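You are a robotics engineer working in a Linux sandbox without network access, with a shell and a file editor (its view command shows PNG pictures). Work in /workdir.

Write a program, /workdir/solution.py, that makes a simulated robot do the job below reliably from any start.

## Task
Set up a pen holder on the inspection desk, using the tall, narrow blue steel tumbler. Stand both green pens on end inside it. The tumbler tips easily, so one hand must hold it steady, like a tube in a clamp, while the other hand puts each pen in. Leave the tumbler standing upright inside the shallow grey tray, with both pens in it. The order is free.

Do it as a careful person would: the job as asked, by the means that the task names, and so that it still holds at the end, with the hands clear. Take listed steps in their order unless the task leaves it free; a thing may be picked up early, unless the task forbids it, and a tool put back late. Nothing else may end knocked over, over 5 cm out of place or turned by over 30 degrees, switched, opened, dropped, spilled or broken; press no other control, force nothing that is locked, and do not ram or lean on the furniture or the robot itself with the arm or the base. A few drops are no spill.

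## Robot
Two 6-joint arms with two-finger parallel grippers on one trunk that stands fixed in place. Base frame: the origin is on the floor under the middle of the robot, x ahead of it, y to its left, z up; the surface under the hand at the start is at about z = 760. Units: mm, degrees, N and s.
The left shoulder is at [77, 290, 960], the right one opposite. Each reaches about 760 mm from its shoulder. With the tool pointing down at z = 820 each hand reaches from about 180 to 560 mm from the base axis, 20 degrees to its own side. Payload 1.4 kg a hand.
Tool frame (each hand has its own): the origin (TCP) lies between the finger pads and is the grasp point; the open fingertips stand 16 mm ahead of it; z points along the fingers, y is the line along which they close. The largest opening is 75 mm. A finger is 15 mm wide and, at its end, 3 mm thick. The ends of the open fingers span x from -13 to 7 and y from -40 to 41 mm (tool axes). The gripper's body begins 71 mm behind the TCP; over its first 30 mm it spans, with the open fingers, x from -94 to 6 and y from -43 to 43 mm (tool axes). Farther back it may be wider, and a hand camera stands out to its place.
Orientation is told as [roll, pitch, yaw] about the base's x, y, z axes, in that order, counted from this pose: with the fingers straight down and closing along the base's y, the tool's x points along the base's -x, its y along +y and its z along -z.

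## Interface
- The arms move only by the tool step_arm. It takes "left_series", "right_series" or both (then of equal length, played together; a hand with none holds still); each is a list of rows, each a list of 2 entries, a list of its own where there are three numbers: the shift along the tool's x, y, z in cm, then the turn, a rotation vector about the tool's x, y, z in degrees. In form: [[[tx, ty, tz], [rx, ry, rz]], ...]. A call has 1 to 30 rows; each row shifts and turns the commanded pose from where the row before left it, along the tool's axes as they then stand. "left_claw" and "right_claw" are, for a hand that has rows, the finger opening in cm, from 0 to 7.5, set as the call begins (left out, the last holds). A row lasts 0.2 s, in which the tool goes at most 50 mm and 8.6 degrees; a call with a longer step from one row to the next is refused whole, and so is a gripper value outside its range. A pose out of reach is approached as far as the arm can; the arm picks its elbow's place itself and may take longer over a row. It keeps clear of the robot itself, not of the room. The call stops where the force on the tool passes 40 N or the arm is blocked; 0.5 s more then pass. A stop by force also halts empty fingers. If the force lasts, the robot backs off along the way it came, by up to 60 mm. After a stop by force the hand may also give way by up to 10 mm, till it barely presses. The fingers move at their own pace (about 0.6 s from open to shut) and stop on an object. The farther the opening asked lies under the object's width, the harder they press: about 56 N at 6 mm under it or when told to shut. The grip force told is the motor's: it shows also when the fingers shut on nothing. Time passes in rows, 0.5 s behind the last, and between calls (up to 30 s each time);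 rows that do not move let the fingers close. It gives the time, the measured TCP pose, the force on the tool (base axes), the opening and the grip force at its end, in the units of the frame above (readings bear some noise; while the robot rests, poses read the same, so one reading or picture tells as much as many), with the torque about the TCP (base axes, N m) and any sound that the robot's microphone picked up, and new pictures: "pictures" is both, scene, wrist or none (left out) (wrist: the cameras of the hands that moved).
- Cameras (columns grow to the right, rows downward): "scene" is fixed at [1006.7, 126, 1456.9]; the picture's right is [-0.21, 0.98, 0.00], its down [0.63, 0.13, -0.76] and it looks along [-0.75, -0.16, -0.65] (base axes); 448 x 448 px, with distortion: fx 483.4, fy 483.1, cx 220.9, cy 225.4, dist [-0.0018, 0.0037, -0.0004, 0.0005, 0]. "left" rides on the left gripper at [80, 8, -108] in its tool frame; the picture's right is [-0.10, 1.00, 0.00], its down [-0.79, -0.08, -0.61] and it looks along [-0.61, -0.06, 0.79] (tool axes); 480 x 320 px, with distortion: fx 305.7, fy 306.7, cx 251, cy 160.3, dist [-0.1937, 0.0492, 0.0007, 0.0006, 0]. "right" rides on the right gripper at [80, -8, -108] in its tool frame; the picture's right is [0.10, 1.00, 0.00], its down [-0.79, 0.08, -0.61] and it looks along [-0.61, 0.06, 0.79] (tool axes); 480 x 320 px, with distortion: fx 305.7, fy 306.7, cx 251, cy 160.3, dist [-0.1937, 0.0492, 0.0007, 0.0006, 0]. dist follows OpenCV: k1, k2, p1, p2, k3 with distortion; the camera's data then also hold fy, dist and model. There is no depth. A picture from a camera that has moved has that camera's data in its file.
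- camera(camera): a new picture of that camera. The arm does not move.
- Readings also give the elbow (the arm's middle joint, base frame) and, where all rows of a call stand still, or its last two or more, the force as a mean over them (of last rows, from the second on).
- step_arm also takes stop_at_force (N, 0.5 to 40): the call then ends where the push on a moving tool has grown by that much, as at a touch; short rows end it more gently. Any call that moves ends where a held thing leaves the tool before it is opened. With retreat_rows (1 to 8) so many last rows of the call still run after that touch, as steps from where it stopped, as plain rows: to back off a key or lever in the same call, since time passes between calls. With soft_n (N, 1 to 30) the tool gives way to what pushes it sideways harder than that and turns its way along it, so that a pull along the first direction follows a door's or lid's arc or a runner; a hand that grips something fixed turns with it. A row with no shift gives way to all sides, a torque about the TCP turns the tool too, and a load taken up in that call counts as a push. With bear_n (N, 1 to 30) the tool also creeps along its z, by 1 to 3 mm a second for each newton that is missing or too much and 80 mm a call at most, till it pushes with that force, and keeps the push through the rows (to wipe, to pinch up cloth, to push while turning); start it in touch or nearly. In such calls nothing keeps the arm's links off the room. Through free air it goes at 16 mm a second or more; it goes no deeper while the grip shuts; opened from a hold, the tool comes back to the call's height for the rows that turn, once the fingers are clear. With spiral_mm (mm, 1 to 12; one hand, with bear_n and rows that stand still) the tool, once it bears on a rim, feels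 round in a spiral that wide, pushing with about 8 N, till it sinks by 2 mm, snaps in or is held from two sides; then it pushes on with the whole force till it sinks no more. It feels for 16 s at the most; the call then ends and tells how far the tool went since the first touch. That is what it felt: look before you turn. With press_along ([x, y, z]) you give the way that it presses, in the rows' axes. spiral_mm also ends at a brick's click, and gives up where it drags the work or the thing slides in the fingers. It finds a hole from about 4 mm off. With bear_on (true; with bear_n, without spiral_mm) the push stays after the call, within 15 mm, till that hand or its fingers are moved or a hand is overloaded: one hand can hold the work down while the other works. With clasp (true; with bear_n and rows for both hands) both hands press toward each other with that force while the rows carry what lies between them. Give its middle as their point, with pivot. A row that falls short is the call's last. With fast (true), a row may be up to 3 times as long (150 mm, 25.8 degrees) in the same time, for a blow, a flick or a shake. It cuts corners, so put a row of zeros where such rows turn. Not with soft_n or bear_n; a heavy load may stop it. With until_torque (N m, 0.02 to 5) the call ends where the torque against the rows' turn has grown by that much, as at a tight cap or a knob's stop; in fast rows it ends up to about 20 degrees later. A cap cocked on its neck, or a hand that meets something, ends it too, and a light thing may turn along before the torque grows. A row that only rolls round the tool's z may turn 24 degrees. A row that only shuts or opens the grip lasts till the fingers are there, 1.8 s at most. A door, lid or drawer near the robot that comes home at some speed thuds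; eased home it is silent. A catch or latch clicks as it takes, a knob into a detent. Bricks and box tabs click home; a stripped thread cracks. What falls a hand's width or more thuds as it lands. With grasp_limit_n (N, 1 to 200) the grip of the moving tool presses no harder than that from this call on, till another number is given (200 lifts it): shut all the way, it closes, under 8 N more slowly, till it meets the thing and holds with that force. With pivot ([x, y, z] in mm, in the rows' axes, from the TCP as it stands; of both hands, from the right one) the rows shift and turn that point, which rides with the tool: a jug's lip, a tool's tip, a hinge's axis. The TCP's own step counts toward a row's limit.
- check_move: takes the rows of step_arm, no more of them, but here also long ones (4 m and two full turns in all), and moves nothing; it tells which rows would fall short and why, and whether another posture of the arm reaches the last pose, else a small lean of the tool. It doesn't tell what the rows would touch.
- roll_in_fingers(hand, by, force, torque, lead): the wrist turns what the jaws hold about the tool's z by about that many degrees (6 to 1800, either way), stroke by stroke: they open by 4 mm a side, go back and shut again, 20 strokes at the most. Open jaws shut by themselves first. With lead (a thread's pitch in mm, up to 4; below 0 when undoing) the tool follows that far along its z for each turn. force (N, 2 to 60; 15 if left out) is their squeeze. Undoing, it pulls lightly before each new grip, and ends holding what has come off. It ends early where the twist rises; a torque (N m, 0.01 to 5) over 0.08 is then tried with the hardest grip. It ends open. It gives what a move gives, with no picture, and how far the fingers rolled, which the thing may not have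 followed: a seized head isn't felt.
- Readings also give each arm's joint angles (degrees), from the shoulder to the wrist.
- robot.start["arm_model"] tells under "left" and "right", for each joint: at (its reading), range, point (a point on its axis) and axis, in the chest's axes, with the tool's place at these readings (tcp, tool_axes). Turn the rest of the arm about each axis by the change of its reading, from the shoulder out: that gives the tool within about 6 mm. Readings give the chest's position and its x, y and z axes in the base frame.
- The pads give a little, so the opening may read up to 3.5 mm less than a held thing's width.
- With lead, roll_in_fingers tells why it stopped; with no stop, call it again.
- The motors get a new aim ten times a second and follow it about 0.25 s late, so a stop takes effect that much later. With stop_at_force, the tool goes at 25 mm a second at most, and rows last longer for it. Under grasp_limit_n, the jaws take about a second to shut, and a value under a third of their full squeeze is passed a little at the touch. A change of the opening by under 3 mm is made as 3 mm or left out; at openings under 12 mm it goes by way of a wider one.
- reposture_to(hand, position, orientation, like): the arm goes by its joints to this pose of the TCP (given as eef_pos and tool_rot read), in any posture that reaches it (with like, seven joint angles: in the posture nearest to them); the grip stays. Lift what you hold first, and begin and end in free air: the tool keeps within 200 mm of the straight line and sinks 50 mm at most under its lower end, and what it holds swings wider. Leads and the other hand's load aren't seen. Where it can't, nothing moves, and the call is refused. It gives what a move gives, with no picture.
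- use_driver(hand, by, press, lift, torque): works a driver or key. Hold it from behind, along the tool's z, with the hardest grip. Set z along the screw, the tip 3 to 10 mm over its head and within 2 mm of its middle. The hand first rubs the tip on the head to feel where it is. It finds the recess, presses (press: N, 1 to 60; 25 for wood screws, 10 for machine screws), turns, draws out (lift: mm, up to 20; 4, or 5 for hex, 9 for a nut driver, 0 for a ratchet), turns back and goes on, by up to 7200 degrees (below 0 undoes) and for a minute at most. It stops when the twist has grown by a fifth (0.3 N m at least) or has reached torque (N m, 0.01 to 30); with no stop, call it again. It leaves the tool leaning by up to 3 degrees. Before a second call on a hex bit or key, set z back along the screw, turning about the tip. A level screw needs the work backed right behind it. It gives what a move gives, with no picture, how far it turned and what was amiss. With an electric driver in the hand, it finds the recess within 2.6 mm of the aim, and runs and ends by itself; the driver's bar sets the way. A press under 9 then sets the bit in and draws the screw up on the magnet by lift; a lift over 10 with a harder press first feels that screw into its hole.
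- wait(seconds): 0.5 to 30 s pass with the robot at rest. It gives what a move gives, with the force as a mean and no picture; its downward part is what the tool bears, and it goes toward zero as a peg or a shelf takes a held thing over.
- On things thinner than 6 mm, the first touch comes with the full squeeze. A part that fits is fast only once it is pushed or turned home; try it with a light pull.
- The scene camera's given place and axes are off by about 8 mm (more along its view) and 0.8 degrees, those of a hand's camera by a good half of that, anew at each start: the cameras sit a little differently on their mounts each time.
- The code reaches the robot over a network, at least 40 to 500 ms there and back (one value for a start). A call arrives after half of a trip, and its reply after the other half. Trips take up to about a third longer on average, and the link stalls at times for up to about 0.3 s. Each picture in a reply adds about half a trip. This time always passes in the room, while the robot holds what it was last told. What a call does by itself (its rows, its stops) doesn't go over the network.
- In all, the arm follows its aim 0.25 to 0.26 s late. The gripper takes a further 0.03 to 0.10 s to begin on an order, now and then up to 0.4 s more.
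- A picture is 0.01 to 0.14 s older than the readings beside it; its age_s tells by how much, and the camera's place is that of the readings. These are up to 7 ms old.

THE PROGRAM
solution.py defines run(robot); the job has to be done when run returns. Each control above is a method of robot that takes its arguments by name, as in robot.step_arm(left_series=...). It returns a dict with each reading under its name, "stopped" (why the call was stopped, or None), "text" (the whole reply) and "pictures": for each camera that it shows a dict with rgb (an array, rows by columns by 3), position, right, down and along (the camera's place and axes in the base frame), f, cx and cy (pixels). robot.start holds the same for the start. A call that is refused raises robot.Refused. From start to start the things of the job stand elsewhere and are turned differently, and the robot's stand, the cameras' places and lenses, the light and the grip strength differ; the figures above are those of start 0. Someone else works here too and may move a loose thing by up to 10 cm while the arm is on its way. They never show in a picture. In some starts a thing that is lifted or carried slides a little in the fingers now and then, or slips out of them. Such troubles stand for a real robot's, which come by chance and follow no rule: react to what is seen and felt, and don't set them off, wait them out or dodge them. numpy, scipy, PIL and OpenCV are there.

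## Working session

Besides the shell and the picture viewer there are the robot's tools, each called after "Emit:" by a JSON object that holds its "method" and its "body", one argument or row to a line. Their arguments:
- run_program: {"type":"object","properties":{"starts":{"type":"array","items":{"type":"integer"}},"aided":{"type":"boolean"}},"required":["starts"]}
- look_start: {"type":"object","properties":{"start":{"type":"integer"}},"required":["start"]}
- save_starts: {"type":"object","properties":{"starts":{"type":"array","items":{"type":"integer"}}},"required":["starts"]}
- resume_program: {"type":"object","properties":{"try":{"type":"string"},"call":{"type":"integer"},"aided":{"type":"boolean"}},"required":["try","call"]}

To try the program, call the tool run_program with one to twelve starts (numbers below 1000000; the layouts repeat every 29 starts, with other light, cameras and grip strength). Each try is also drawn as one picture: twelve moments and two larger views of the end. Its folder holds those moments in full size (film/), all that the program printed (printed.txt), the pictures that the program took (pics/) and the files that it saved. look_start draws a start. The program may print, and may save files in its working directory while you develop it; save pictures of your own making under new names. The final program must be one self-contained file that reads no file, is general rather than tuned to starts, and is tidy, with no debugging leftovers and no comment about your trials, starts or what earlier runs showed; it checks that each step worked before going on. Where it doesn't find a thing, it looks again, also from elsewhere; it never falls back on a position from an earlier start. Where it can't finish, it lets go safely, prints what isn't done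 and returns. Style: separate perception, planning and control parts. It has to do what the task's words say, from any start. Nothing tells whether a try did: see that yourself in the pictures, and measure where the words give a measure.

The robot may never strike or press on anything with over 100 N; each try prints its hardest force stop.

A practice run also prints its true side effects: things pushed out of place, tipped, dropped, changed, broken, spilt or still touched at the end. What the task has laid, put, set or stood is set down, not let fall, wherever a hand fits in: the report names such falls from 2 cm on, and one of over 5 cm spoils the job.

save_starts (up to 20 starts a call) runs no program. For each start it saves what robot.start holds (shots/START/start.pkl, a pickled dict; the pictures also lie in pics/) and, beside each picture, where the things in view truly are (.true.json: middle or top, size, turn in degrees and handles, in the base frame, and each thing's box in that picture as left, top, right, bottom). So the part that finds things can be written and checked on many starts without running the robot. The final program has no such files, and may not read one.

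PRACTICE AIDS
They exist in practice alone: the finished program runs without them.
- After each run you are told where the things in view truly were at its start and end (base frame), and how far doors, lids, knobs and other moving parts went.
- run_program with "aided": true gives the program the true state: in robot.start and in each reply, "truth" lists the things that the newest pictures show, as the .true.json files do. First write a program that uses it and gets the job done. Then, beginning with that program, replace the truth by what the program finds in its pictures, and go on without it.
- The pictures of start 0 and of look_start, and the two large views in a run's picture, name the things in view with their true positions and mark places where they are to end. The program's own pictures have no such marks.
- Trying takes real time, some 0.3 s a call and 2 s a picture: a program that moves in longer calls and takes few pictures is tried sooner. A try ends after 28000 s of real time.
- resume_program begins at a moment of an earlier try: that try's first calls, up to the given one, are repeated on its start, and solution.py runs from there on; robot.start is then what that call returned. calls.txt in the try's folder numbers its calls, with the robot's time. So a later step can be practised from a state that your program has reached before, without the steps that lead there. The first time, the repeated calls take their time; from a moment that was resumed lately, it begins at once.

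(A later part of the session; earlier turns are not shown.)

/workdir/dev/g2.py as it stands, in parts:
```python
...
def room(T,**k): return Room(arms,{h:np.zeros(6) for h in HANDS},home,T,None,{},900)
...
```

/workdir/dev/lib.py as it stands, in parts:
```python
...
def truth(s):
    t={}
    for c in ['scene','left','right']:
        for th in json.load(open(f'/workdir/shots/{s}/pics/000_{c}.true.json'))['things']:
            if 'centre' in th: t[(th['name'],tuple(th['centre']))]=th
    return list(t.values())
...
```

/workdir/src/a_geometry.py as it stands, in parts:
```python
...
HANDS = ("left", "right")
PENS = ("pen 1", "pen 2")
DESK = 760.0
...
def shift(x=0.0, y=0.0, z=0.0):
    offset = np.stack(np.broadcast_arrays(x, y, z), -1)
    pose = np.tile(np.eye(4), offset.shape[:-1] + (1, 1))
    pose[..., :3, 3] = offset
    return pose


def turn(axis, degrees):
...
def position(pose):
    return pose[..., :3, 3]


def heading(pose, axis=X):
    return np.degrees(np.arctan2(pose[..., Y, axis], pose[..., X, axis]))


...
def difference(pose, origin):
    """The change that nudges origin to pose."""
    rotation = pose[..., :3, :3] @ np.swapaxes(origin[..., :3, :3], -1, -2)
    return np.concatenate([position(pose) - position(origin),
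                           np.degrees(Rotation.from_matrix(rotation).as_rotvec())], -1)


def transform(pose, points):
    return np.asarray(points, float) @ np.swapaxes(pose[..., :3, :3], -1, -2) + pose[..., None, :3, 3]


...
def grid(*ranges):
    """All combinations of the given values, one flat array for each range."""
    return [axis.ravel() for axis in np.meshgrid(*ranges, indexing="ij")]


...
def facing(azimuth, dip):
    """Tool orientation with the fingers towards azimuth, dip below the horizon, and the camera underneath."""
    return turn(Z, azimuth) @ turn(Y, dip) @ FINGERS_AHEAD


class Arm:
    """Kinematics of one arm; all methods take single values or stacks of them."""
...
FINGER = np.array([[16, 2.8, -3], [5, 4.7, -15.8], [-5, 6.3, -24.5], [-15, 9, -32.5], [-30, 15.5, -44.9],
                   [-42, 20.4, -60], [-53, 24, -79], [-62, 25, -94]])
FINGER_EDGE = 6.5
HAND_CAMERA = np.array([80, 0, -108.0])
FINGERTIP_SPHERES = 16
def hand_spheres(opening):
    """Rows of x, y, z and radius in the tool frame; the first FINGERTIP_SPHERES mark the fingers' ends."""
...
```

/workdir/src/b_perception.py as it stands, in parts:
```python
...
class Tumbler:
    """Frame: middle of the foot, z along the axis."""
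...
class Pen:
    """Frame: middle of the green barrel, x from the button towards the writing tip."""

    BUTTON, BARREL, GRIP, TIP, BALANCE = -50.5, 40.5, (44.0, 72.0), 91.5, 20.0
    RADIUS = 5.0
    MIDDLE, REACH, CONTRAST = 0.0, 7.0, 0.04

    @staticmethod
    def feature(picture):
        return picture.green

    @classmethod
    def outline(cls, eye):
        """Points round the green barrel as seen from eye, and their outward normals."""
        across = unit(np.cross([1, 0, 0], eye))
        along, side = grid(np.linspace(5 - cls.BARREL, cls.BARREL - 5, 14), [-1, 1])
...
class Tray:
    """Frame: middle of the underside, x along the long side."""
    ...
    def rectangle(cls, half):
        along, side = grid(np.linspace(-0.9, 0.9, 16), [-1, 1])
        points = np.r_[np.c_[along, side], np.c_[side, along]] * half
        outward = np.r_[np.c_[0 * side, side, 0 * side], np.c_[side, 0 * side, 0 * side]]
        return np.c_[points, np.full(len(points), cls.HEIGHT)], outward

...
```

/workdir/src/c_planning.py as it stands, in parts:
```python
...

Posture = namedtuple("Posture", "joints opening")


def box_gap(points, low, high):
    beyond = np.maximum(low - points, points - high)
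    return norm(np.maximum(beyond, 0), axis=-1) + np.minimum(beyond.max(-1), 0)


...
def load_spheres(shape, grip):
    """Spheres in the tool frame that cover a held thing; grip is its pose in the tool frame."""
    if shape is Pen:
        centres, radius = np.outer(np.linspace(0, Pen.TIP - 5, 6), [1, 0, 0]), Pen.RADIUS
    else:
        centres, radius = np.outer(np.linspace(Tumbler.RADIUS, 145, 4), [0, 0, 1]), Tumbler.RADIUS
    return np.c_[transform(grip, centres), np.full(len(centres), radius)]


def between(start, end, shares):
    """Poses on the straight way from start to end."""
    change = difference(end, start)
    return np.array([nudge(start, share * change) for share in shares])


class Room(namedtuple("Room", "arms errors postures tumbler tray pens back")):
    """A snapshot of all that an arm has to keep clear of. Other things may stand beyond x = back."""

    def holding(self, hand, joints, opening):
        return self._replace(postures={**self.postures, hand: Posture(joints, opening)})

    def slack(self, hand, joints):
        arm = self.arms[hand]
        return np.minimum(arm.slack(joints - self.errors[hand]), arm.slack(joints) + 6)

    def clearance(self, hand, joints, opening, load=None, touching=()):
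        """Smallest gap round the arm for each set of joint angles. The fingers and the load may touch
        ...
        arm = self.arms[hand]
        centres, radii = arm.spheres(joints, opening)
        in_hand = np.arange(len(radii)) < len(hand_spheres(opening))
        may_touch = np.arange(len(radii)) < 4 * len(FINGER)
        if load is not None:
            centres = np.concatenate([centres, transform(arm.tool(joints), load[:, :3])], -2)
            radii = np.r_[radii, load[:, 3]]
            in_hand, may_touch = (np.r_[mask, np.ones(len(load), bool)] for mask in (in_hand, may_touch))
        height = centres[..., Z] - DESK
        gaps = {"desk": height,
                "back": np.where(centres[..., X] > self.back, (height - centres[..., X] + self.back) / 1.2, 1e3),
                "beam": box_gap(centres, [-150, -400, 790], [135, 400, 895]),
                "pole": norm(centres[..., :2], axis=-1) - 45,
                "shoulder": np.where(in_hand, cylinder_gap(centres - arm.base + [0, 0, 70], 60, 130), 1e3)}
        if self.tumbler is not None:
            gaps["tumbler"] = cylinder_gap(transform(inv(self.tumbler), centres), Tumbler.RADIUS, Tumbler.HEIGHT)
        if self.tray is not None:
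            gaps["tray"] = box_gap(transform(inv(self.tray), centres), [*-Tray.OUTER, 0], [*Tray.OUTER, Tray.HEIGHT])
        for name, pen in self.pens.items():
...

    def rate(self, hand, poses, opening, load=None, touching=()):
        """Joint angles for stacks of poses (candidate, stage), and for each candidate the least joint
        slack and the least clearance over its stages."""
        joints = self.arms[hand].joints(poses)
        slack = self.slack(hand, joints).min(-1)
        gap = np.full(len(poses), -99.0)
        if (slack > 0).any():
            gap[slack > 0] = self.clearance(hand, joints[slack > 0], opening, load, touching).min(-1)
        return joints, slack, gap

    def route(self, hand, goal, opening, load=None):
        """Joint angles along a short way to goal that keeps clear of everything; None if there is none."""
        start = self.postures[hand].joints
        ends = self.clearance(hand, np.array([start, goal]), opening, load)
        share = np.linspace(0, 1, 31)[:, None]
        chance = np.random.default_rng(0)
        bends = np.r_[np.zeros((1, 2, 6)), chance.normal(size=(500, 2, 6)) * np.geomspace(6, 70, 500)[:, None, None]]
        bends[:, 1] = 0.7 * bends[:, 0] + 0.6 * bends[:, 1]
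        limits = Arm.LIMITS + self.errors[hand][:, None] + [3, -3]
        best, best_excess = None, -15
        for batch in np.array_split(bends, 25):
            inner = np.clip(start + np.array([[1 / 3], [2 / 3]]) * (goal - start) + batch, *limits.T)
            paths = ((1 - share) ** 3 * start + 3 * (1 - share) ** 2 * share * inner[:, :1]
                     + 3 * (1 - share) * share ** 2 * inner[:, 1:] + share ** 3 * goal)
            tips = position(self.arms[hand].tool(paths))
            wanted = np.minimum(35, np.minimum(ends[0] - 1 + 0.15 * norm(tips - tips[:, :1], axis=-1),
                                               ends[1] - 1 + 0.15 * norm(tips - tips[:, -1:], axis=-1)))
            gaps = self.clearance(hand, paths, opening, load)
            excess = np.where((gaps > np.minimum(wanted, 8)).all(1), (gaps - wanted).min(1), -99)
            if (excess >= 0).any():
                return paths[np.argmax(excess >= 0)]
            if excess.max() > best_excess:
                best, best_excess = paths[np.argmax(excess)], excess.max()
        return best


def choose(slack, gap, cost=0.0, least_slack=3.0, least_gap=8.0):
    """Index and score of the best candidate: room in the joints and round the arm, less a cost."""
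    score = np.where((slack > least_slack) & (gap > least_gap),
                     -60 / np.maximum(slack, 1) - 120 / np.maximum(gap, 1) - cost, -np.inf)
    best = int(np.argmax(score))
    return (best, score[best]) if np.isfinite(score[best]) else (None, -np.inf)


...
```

```bash
cd /workdir && cp -r src dev/src_v1 && python3 - <<'E'
p='src/c_planning.py';s=open(p).read()
i=s.index('def choose(')
head=s[:i]
head=head.replace('''Posture = namedtuple("Posture", "joints opening")
''','''Posture = namedtuple("Posture", "joints opening")
Band = namedtuple("Band", "front back right")
Plan = namedtuple("Plan", "score joints choice")
''')
head=head.replace("np.outer(np.linspace(0, Pen.TIP - 5, 6), [1, 0, 0]), Pen.RADIUS","Pen.AXIS, Pen.RADIUS")
head=head.replace('''class Room(namedtuple("Room", "arms errors postures tumbler tray pens back")):
    """A snapshot of all that an arm has to keep clear of. Other things may stand beyond x = back."""
''','''class Room(namedtuple("Room", "arms errors postures tumbler tray pens band")):
    """A snapshot of all that an arm has to keep clear of. The band is the strip of desk known to be
    free of other things."""
''')
head=head.replace('''    def slack(self, hand, joints):''','''    def without(self, name):
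        return self._replace(pens={other: pen for other, pen in self.pens.items() if other != name},
                             tumbler=None if name == "tumbler" else self.tumbler)

    def desk_gap(self, points):
        """How far points on the desk lie from the things on it."""
        gaps = [np.full(points.shape[:-1], 1e3)]
        for pose, low, high in [(self.tray, -Tray.OUTER, Tray.OUTER)] + [
                (pen, [Pen.BUTTON, -Pen.RADIUS], [Pen.TIP, Pen.RADIUS]) for pen in self.pens.values()]:
            if pose is not None:
                gaps.append(box_gap(transform(inv(pose), points)[..., :2], low, high))
        if self.tumbler is not None:
            gaps.append(norm((points - position(self.tumbler))[..., :2], axis=-1) - Tumbler.RADIUS)
        return np.min(gaps, 0)

    def slack(self, hand, joints):''')
head=head.replace('''        height = centres[..., Z] - DESK
''','''        height, beyond = centres[..., Z] - DESK, centres[..., X] - self.band.back - 15
''')
head=head.replace('''np.where(centres[..., X] > self.back, (height - centres[..., X] + self.back) / 1.2, 1e3)''','''np.where(beyond > 0, (height - beyond) / 1.2, 1e3)''')
tail='''def rank(room, hand, poses, opening, cost=0.0, load=None, touching=(), least_gap=8.0):
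    """Joint angles and scores of candidates, each a stack of tool poses. The score is the room in the
    joints and round the arm, less a cost; minus infinity where the candidate is not feasible."""
    joints = room.arms[hand].joints(poses)
    slack = room.slack(hand, joints).min(-1)
    gap, reached = np.full(len(poses), -99.0), np.flatnonzero((slack > 3) & np.isfinite(cost))
    for batch in np.array_split(reached, len(reached) // 200 + 1):
        gap[batch] = room.clearance(hand, joints[batch], opening, load, touching).min(-1)
    return joints, np.where(gap > least_gap, -60 / np.maximum(slack, 1) - 120 / np.maximum(gap, 1) - cost, -np.inf)


def best_plan(choices, joints, scores):
    """The best of ranked candidates; None if none is feasible."""
    best = np.argmax(scores)
    return Plan(scores[best], joints[best], [values[best] for values in choices]) if np.isfinite(scores[best]) else None


def plan_view(room, hand, target, opening, depression, azimuth=range(-120, 121, 15)):
    """A posture, above the tumbler's rim, from which the hand's camera sees a point beyond the fingers."""
    azimuth, depression, distance = grid(azimuth, depression, (240, 290, 350, 430))
    eyes = target - distance[:, None] * (turn(Z, azimuth) @ turn(Y, depression))[:, :3, X]
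    poses = shift(*eyes.T) @ facing(azimuth, depression + 27) @ shift(*-HAND_CAMERA)
    travel = np.nan_to_num(np.abs(room.arms[hand].joints(poses) - room.postures[hand].joints).max(-1))
    cost = np.where(poses[:, Z, 3] < DESK + Tumbler.HEIGHT + 35, np.inf, travel / 15 + distance / 60)
    return best_plan([azimuth], *rank(room, hand, poses[:, None], opening, cost, least_gap=25))


# ---- The right hand takes a pen by its button end, leaning so that the fingertips can follow it into
# ---- the tumbler. A pen that lies badly for this is first laid down elsewhere.

PEN_ALONG, PEN_DIP, PEN_OPENING, PEN_HOVER, PEN_LIFT = -35.0, 123.0, 36.0, 55.0, 25.0


def pen_grasp(along=PEN_ALONG, way=1, dip=PEN_DIP, roll=0.0):
    """Tool pose in the pen's frame: the TCP over x = along, the camera's side towards way * x, the
    fingertips on the desk."""
    tool = turn(X, roll) @ facing(90 + 90 * np.asarray(way), dip)
    tips = transform(tool, hand_spheres(2 * Pen.RADIUS)[:FINGERTIP_SPHERES, :3])
    aside = np.sin(np.radians(roll)) * (FINGER[0, 0] * np.sin(np.radians(dip)) - Pen.RADIUS)
    return shift(along, -aside, -Pen.RADIUS - tips[..., Z].min(-1)) @ tool


def rank_picks(room, name, poses, cost):
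    """Rank grasps, given as tool poses, with the hovering pose over each."""
    cost = np.where(poses[:, X, 3] < room.band.front + 5, np.inf, cost)
    stages = shift(z=np.array([PEN_HOVER, 0])) @ poses[:, None]
    return rank(room.without(name), "right", stages, PEN_OPENING, cost, touching=("desk",))


def plan_pick(room, name):
    """A grasp from which the pen can go straight into the tumbler."""
    dip, roll = grid([PEN_DIP, PEN_DIP - 6], [-7, 0, 7])
    grasps = pen_grasp(dip=dip, roll=roll)
    return best_plan([grasps], *rank_picks(room, name, room.pens[name] @ grasps, (PEN_DIP - dip) / 2 + abs(roll) / 3))


def rank_relay_grasps(room, name):
    along, way, dip, roll = grid(Pen.BALANCE + np.array([-40, 0, 35]), [1, -1], [52, 64, 77, 90, 105], [-12, -6, 0, 6, 12])
    grasps = pen_grasp(along, way, dip, roll)
    cost = abs(along - Pen.BALANCE) / 15 + abs(dip - 90) / 30 + (roll / 6) ** 2
    return (grasps, *rank_picks(room, name, room.pens[name] @ grasps, cost))


def plan_relay(room, name):
    """A grasp, and a place to lay the pen down from which it is easy to pick for the tumbler."""
    pen, others, band = room.pens[name], room.without(name), room.band
    x, y, yaw = grid(np.linspace(band.front + 35, band.back - 35, 6), np.arange(band.right, -60, 40), np.arange(0, 360, 20))
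    places = shift(x, y, pen[Z, 3]) @ turn(Z, yaw) @ shift(-Pen.BALANCE)
    axes = transform(places, Pen.AXIS)
    free = (others.desk_gap(axes) > 35) & (axes[..., X] > band.front + 15) & (axes[..., X] < band.back)
    moves = difference(places, pen)
    cost = np.where(free.all(1), norm(moves[:, :3], axis=1) / 60 + abs(moves[:, 5]) / 60, np.inf)
    _, worth = rank_picks(room, name, places @ pen_grasp(), cost)
    good = np.argsort(-worth)[:60]
    ways = np.array([between(pen, place, np.linspace(0, 1, 7)) for place in places[good]])
    ways = np.concatenate([shift(z=PEN_LIFT) @ ways, ways[:, -1:], shift(z=PEN_HOVER) @ ways[:, -1:]], 1)
    grasps, joints, scores = rank_relay_grasps(room, name)
    plans = []
    for k in np.argsort(-scores)[:16]:
        _, totals = rank(others, "right", ways @ grasps[k], PEN_OPENING, -scores[k] - 2 * worth[good],
                         load_spheres(Pen, inv(grasps[k])), ("desk",))
        best = np.argmax(totals)
        if np.isfinite(totals[best]):
            plans.append(Plan(totals[best], joints[k], [grasps[k], places[good[best]]]))
    return max(plans, key=lambda plan: plan.score, default=None)


Insertion = namedtuple("Insertion", "beside raised over entering entered home")


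def insertion(tumbler, grip, azimuth):
    """Tool poses that take a held pen, tip first, down into the tumbler. They are laid out by the
    fingertips' corner: how far it is short of the axis, how high over the rim, and the pen's tilt."""
    corner = transform(inv(grip), [[FINGER_EDGE, 0, FINGER[0, 0]]])[0, X]
    length = Pen.TIP - corner
    stages = [(100, 25, 0), (100, length + 22, 0), (0, length + 22, 0), (0, length - 25, 0), (0, 25, 5), (-6, -22, 12)]
    mouth = shift(*position(tumbler @ shift(z=Tumbler.HEIGHT))) @ turn(Z, azimuth)
    return Insertion(*[mouth @ shift(-short, 0, height) @ turn(Y, 90 + tilt) @ turn(X, 180) @ shift(-corner) @ inv(grip)
                       for short, height, tilt in stages])


def plan_insertion(room, grip):
    azimuth = np.arange(-15, 136, 5.0)
    poses = np.stack(insertion(room.tumbler, grip, azimuth), 1)
    return best_plan([azimuth], *rank(room, "right", poses, 2 * Pen.RADIUS, load=load_spheres(Pen, grip),
                                      touching=("tumbler",)))


# ---- The left hand holds the tumbler from the side, just under its shoulder.

WIDE, CLAMPED = 75.0, 66.0
STANDOFFS = (120.0, 62.0, 34.0, 0.0)
LOW_LIFT, HIGH_LIFT = 20.0, Tray.HEIGHT + 20


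def standing(foot, azimuth):
    """The tumbler's pose with its x axis pointing the way the left hand's fingers do."""
    return shift(*np.moveaxis(foot, -1, 0)) @ turn(Z, azimuth)


def side_grasp(standoff=0.0):
    """Tool pose in the tumbler's frame; on the way there it is higher and steeper the farther off it is."""
    far = np.maximum(np.asarray(standoff) - STANDOFFS[1], 0)
    return shift(4 - standoff, 0, 129 + 0.12 * standoff + 0.6 * far) @ facing(0, 12 + 0.45 * far)


def plan_clamp(room):
    azimuth = np.arange(-115, 31, 5.0)
    poses = standing(position(room.tumbler), azimuth)[:, None] @ side_grasp(np.array(STANDOFFS))
    return best_plan([azimuth], *rank(room, "left", poses, WIDE, abs(azimuth + 85) / 8, touching=("tumbler",)))


def rank_carries(room, start, feet, azimuth, cost, last):
    """Rank places to carry the tumbler to; last is a further tool pose in its frame that must be reached."""
    share = np.linspace(0, 1, 5)
    ways = standing(position(start) + share[:, None] * (feet - position(start))[:, None] + [0, 0, HIGH_LIFT],
                    heading(start) + share * (azimuth - heading(start))[:, None])
    goals = standing(feet, azimuth)
    poses = np.concatenate([ways @ side_grasp(), goals[:, None] @ np.array([last, side_grasp()])], 1)
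    cost = cost + abs(azimuth - heading(start)) / 40
    return (goals, *rank(room.without("tumbler"), "left", poses, CLAMPED, cost))


def rate_work(room):
    """How well the right hand can get at the pens and the tumbler's mouth; minus infinity if it cannot."""
    plan = plan_insertion(room, inv(pen_grasp()))
    if plan is None:
        return -np.inf
    picks = [plan_pick(room, name) for name in room.pens]
    return plan.score + sum(max(-99 if pick is None else pick.score, rank_relay_grasps(room, name)[2].max() - 8, -60)
                            for name, pick in zip(room.pens, picks))


def plan_workplace(room, start):
    """A better place for the left hand to hold the tumbler while it is filled; None if it is best left."""
    band = room.band
    x, y, azimuth = grid(np.linspace(band.front + 40, band.back - 40, 7), np.arange(-140, 200, 30), [-105, -90, -75, -60])
    x, y = (np.r_[values, np.full(4, value)] for values, value in ((x, start[X, 3]), (y, start[Y, 3])))
    azimuth = np.r_[azimuth, azimuth[:4]]
    feet = np.stack(np.broadcast_arrays(x, y, DESK), -1)
    cost = np.where(room.without("tumbler").desk_gap(feet) > Tumbler.RADIUS + 20,
                    6 + norm(feet - position(start), axis=1) / 50, np.inf)
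    goals, joints, scores = rank_carries(room, start, feet, azimuth, cost, side_grasp())
    slack = np.clip(room.slack("left", room.postures["left"].joints), 1, None)
    best, best_score = None, rate_work(room) - 60 / slack - 6
    crowding = sum(np.maximum(200 - norm(feet - position(pen), axis=1), 0) / 10 for pen in room.pens.values())
    for k in np.argsort(crowding - scores)[:60]:
        if scores[k] - 8 - 5 * len(room.pens) > best_score:
            score = scores[k] + rate_work(room._replace(tumbler=goals[k]).holding("left", joints[k, -1], CLAMPED))
            if score > best_score:
                best, best_score = goals[k], score
    return best


def plan_delivery(room, start):
    """Where the tumbler is to stand, in the tray's frame, with room for the hand to draw back."""
    along, azimuth = grid([-28, -14, 0, 14, 28], np.arange(-115, 46, 5.0))
    feet = transform(room.tray, np.stack(np.broadcast_arrays(along, 0, Tray.FLOOR), -1))
    goals, joints, scores = rank_carries(room, start, feet, azimuth, abs(along) / 6, side_grasp(STANDOFFS[1]))
    return best_plan([inv(room.tray) @ goals], joints, scores)


def low_stretch(room, start, goal):
    """How far towards goal the tumbler can go just over the desk: the pose there, short of the tray."""
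    poses = between(start, goal, np.linspace(0, 1, 41))
    near = room._replace(tumbler=None, pens={}).desk_gap(position(poses)) < Tumbler.RADIUS + 30
    pose = poses[max(np.argmax(near) - 1, 0) if near.any() else -1]
    return shift(z=DESK + LOW_LIFT - pose[Z, 3]) @ pose, not near.any()


def in_tray(tray, tumbler):
    return bool((abs(position(inv(tray) @ tumbler)[:2]) < Tray.INNER - Tumbler.RADIUS + 8).all())


'''
j=head.index('    def rate(self');k=head.index('    def route(self')
head=head[:j]+head[k:]
open(p,'w').write(head+tail)

p='src/b_perception.py';s=open(p).read()
s=s.replace('''    RADIUS = 5.0
    MIDDLE, REACH, CONTRAST = 0.0, 7.0, 0.04
''','''    RADIUS = 5.0
    AXIS = np.outer(np.linspace(BUTTON + 5, TIP - 5, 8), [1, 0, 0])
    MIDDLE, REACH, CONTRAST = 0.0, 7.0, 0.04
''')
open(p,'w').write(s)
E
cat > dev/g4.py <<'E'
exec(open('/workdir/dev/lib.py').read())
arms={h:Arm(h,[0,0,960]) for h in HANDS}
PARK=np.array([-15,0,95,60,90,0.])
print(position(arms['right'].tool(PARK)))
def layout(s):
    tr=truth(s);f=lambda t,z:shift(*t['centre'][:2],z)@turn(Z,t['yaw'])
    T=[f(t,DESK) for t in tr if t['name']=='steel tumbler'][0];tray=[f(t,DESK) for t in tr if t['name']=='sample tray'][0]
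    pens={PENS[i]:f(t,765)@shift(-20.5) for i,t in enumerate([t for t in tr if t['name']=='pen'])}
    return T,tray,pens
def band_of(T,tray,pens):
    ax=np.concatenate([transform(p,Pen.AXIS) for p in pens.values()]);mid=np.array([position(p@shift(20)) for p in pens.values()])
    return Band(min(T[0,3]-30,tray[0,3]-60,mid[:,0].min()-15),max(T[0,3]+34,ax[:,0].max()+5,transform(tray,Tray.rectangle(Tray.OUTER)[0])[:,0].max()),min(mid[:,1].min(),T[1,3])-130)
def sim(T,tray,pens,tag):
    t0=time.time();o=[tag]
    R=Room(arms,{h:np.zeros(6) for h in HANDS},{'left':Posture(np.array([30.7,15.1,89.7,75.1,89.6,30.7]),75),'right':Posture(PARK,36)},T,tray,pens,band_of(T,tray,pens))
    pl=plan_clamp(R)
    if pl is None: return print(o,'NO CLAMP')
    az=pl.choice[0];v=plan_view(R,'left',position(T)+[0,0,100],WIDE,(30,40,50),az+np.arange(-30,31,10))
    o.append(f'clamp {az:.0f} {pl.score:.0f} view {v is not None}')
    R=R.holding('left',pl.joints[-1],CLAMPED);S=standing(position(T),az);w0=rate_work(R)
    g=plan_workplace(R,S)
    if g is not None:
        o.append(f'move {position(T)[:2]}->{position(g)[:2]} {heading(g):.0f} (was {w0:.0f})');S=g;R=R._replace(tumbler=g).holding('left',arms['left'].joints(g@side_grasp()),CLAMPED)
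    ins=plan_insertion(R,inv(pen_grasp()));o.append('NO INSERT' if ins is None else f'ins {ins.choice[0]:.0f} {ins.score:.0f}')
    while R.pens:
        ps={n:plan_pick(R,n) for n in R.pens};ps={n:p for n,p in ps.items() if p and p.score>-20}
        if ps: n=max(ps,key=lambda n:ps[n].score);o.append(f'pick {ps[n].score:.0f}');R=R.without(n);continue
        ps={n:plan_relay(R,n) for n in R.pens};ps={n:p for n,p in ps.items() if p}
        if not ps: o.append('NO RELAY');break
        n=max(ps,key=lambda n:ps[n].score);p=ps[n];d=difference(p.choice[1],R.pens[n]);o.append(f'relay {p.score:.0f} {norm(d[:3]):.0f}mm {d[5]:.0f}deg')
        R=R._replace(pens={**R.pens,n:p.choice[1]});q=plan_pick(R,n);o.append(f'pick {q.score:.0f}');R=R.without(n)
    d=plan_delivery(R,S);o.append('NO DELIVERY' if d is None else f'deliver {d.choice[0][0,3]:.0f} {heading(tray@d.choice[0]):.0f} {d.score:.0f}')
    print(' | '.join(o),f'{time.time()-t0:.1f}s')
if __name__=='__main__':
    for s in range(29): sim(*layout(s),str(s))
E
python3 dev/g4.py
```

```text
[ 379.7 -385.7 1026. ]
0 | clamp -80 -9 view True | ins 80 -7 | relay -25 69mm 73deg | pick -6 | relay -28 40mm -54deg | pick -7 | deliver 0 -45 -7 3.1s
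1 | clamp -75 -10 view True | ins 85 -8 | pick -7 | pick -20 | deliver 0 -25 -11 1.8s
2 | clamp -80 -14 view True | ins 50 -15 | relay -28 57mm 41deg | pick -6 | relay -34 105mm 24deg | pick -7 | deliver -0 15 -8 1.6s
3 | clamp -65 -10 view True | move [564. -66.]->[564. -66.] -90 (was -48) | ins 50 -10 | relay -24 32mm -55deg | pick -7 | relay -36 124mm 16deg | pick -7 | deliver 0 -10 -9 2.7s
4 | clamp -80 -10 view True | ins 90 -7 | pick -17 | relay -21 93mm 6deg | pick -6 | deliver 0 -35 -11 2.8s
5 | clamp -75 -15 view True | ins 65 -12 | pick -9 | relay -23 48mm 42deg | pick -6 | deliver 0 -55 -10 2.7s
6 | clamp -80 -14 view True | ins 80 -7 | relay -22 20mm -68deg | pick -6 | relay -27 61mm -10deg | pick -7 | deliver 0 -55 -9 3.3s
7 | clamp -85 -13 view True | ins 65 -9 | pick -13 | relay -22 56mm 21deg | pick -6 | deliver 0 -65 -7 2.2s
8 | clamp -85 -7 view True | ins 70 -8 | relay -23 132mm -43deg | pick -6 | relay -24 51mm -60deg | pick -6 | deliver 0 -35 -8 3.5s
9 | clamp -80 -8 view True | ins 80 -8 | pick -19 | relay -29 108mm -76deg | pick -6 | deliver 0 -35 -9 1.9s
10 | clamp -85 -8 view True | ins 70 -8 | pick -6 | pick -7 | deliver -0 -45 -10 0.3s
11 | clamp -65 -12 view True | ins 75 -10 | relay -21 26mm 53deg | pick -6 | relay -25 35mm -80deg | pick -7 | deliver 0 -35 -10 3.2s
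12 | clamp -80 -10 view True | ins 85 -7 | pick -6 | relay -31 104mm 82deg | pick -6 | deliver 0 -30 -8 1.9s
13 | clamp -75 -9 view True | ins 60 -11 | relay -27 123mm 42deg | pick -6 | relay -34 256mm 4deg | pick -7 | deliver 0 -45 -7 2.3s
14 | clamp -85 -10 view True | ins 85 -7 | pick -11 | relay -23 34mm -78deg | pick -6 | deliver 0 -50 -13 2.8s
15 | clamp -85 -8 view True | ins 75 -8 | relay -21 15mm 70deg | pick -6 | relay -42 277mm -5deg | pick -6 | deliver 0 -25 -8 2.5s
16 | clamp -85 -7 view True | move [ 452. -169.]->[ 457.8 -110. ] -90 (was -82) | ins 65 -8 | pick -8 | relay -24 130mm 7deg | pick -6 | deliver 0 30 -10 2.4s
17 | clamp -85 -11 view True | ins 65 -9 | pick -8 | relay -26 6mm -53deg | pick -7 | deliver 0 -55 -8 2.3s
18 | clamp -80 -8 view True | ins 60 -9 | relay -28 43mm -86deg | pick -7 | relay -47 267mm -6deg | pick -8 | deliver -0 -40 -8 1.9s
19 | clamp -75 -15 view True | ins 75 -9 | relay -21 32mm -56deg | pick -6 | relay -32 126mm -8deg | pick -7 | deliver 0 -45 -8 3.5s
20 | clamp -55 -12 view True | move [462. -17.]->[561. -20.] -90 (was -82) | ins 50 -10 | relay -22 53mm -45deg | pick -7 | relay -36 148mm -82deg | pick -6 | deliver 0 -60 -7 2.3s
21 | clamp -85 -7 view True | ins 65 -8 | pick -15 | relay -32 47mm -24deg | pick -7 | deliver 0 20 -8 1.6s
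22 | clamp -75 -9 view True | move [455.  25.]->[545.9 -20. ] -90 (was -35) | ins 50 -10 | pick -6 | relay -22 25mm -40deg | pick -7 | deliver 0 25 -9 2.1s
23 | clamp -75 -9 view True | ins 70 -9 | pick -9 | relay -32 81mm -90deg | pick -8 | deliver -0 -25 -9 2.2s
24 | clamp -80 -8 view True | ins 80 -8 | relay -22 85mm -44deg | pick -6 | relay -31 136mm -103deg | pick -7 | deliver 0 -25 -7 2.6s
25 | clamp -80 -8 view True | ins 75 -8 | relay -26 67mm 4deg | pick -8 | relay -24 44mm -59deg | pick -7 | deliver 0 45 -12 3.2s
26 | clamp -45 -12 view True | move [459. -35.]->[491.7 -80. ] -90 (was -34) | ins 65 -8 | pick -7 | relay -24 35mm 78deg | pick -6 | deliver 0 -55 -8 2.4s
27 | clamp -65 -14 view True | ins 75 -10 | pick -6 | relay -23 22mm 95deg | pick -6 | deliver -0 35 -10 2.7s
28 | clamp -70 -16 view True | ins 60 -17 | relay -23 48mm 43deg | pick -6 | relay -26 80mm -16deg | pick -7 | deliver 0 -40 -9 2.9s
```

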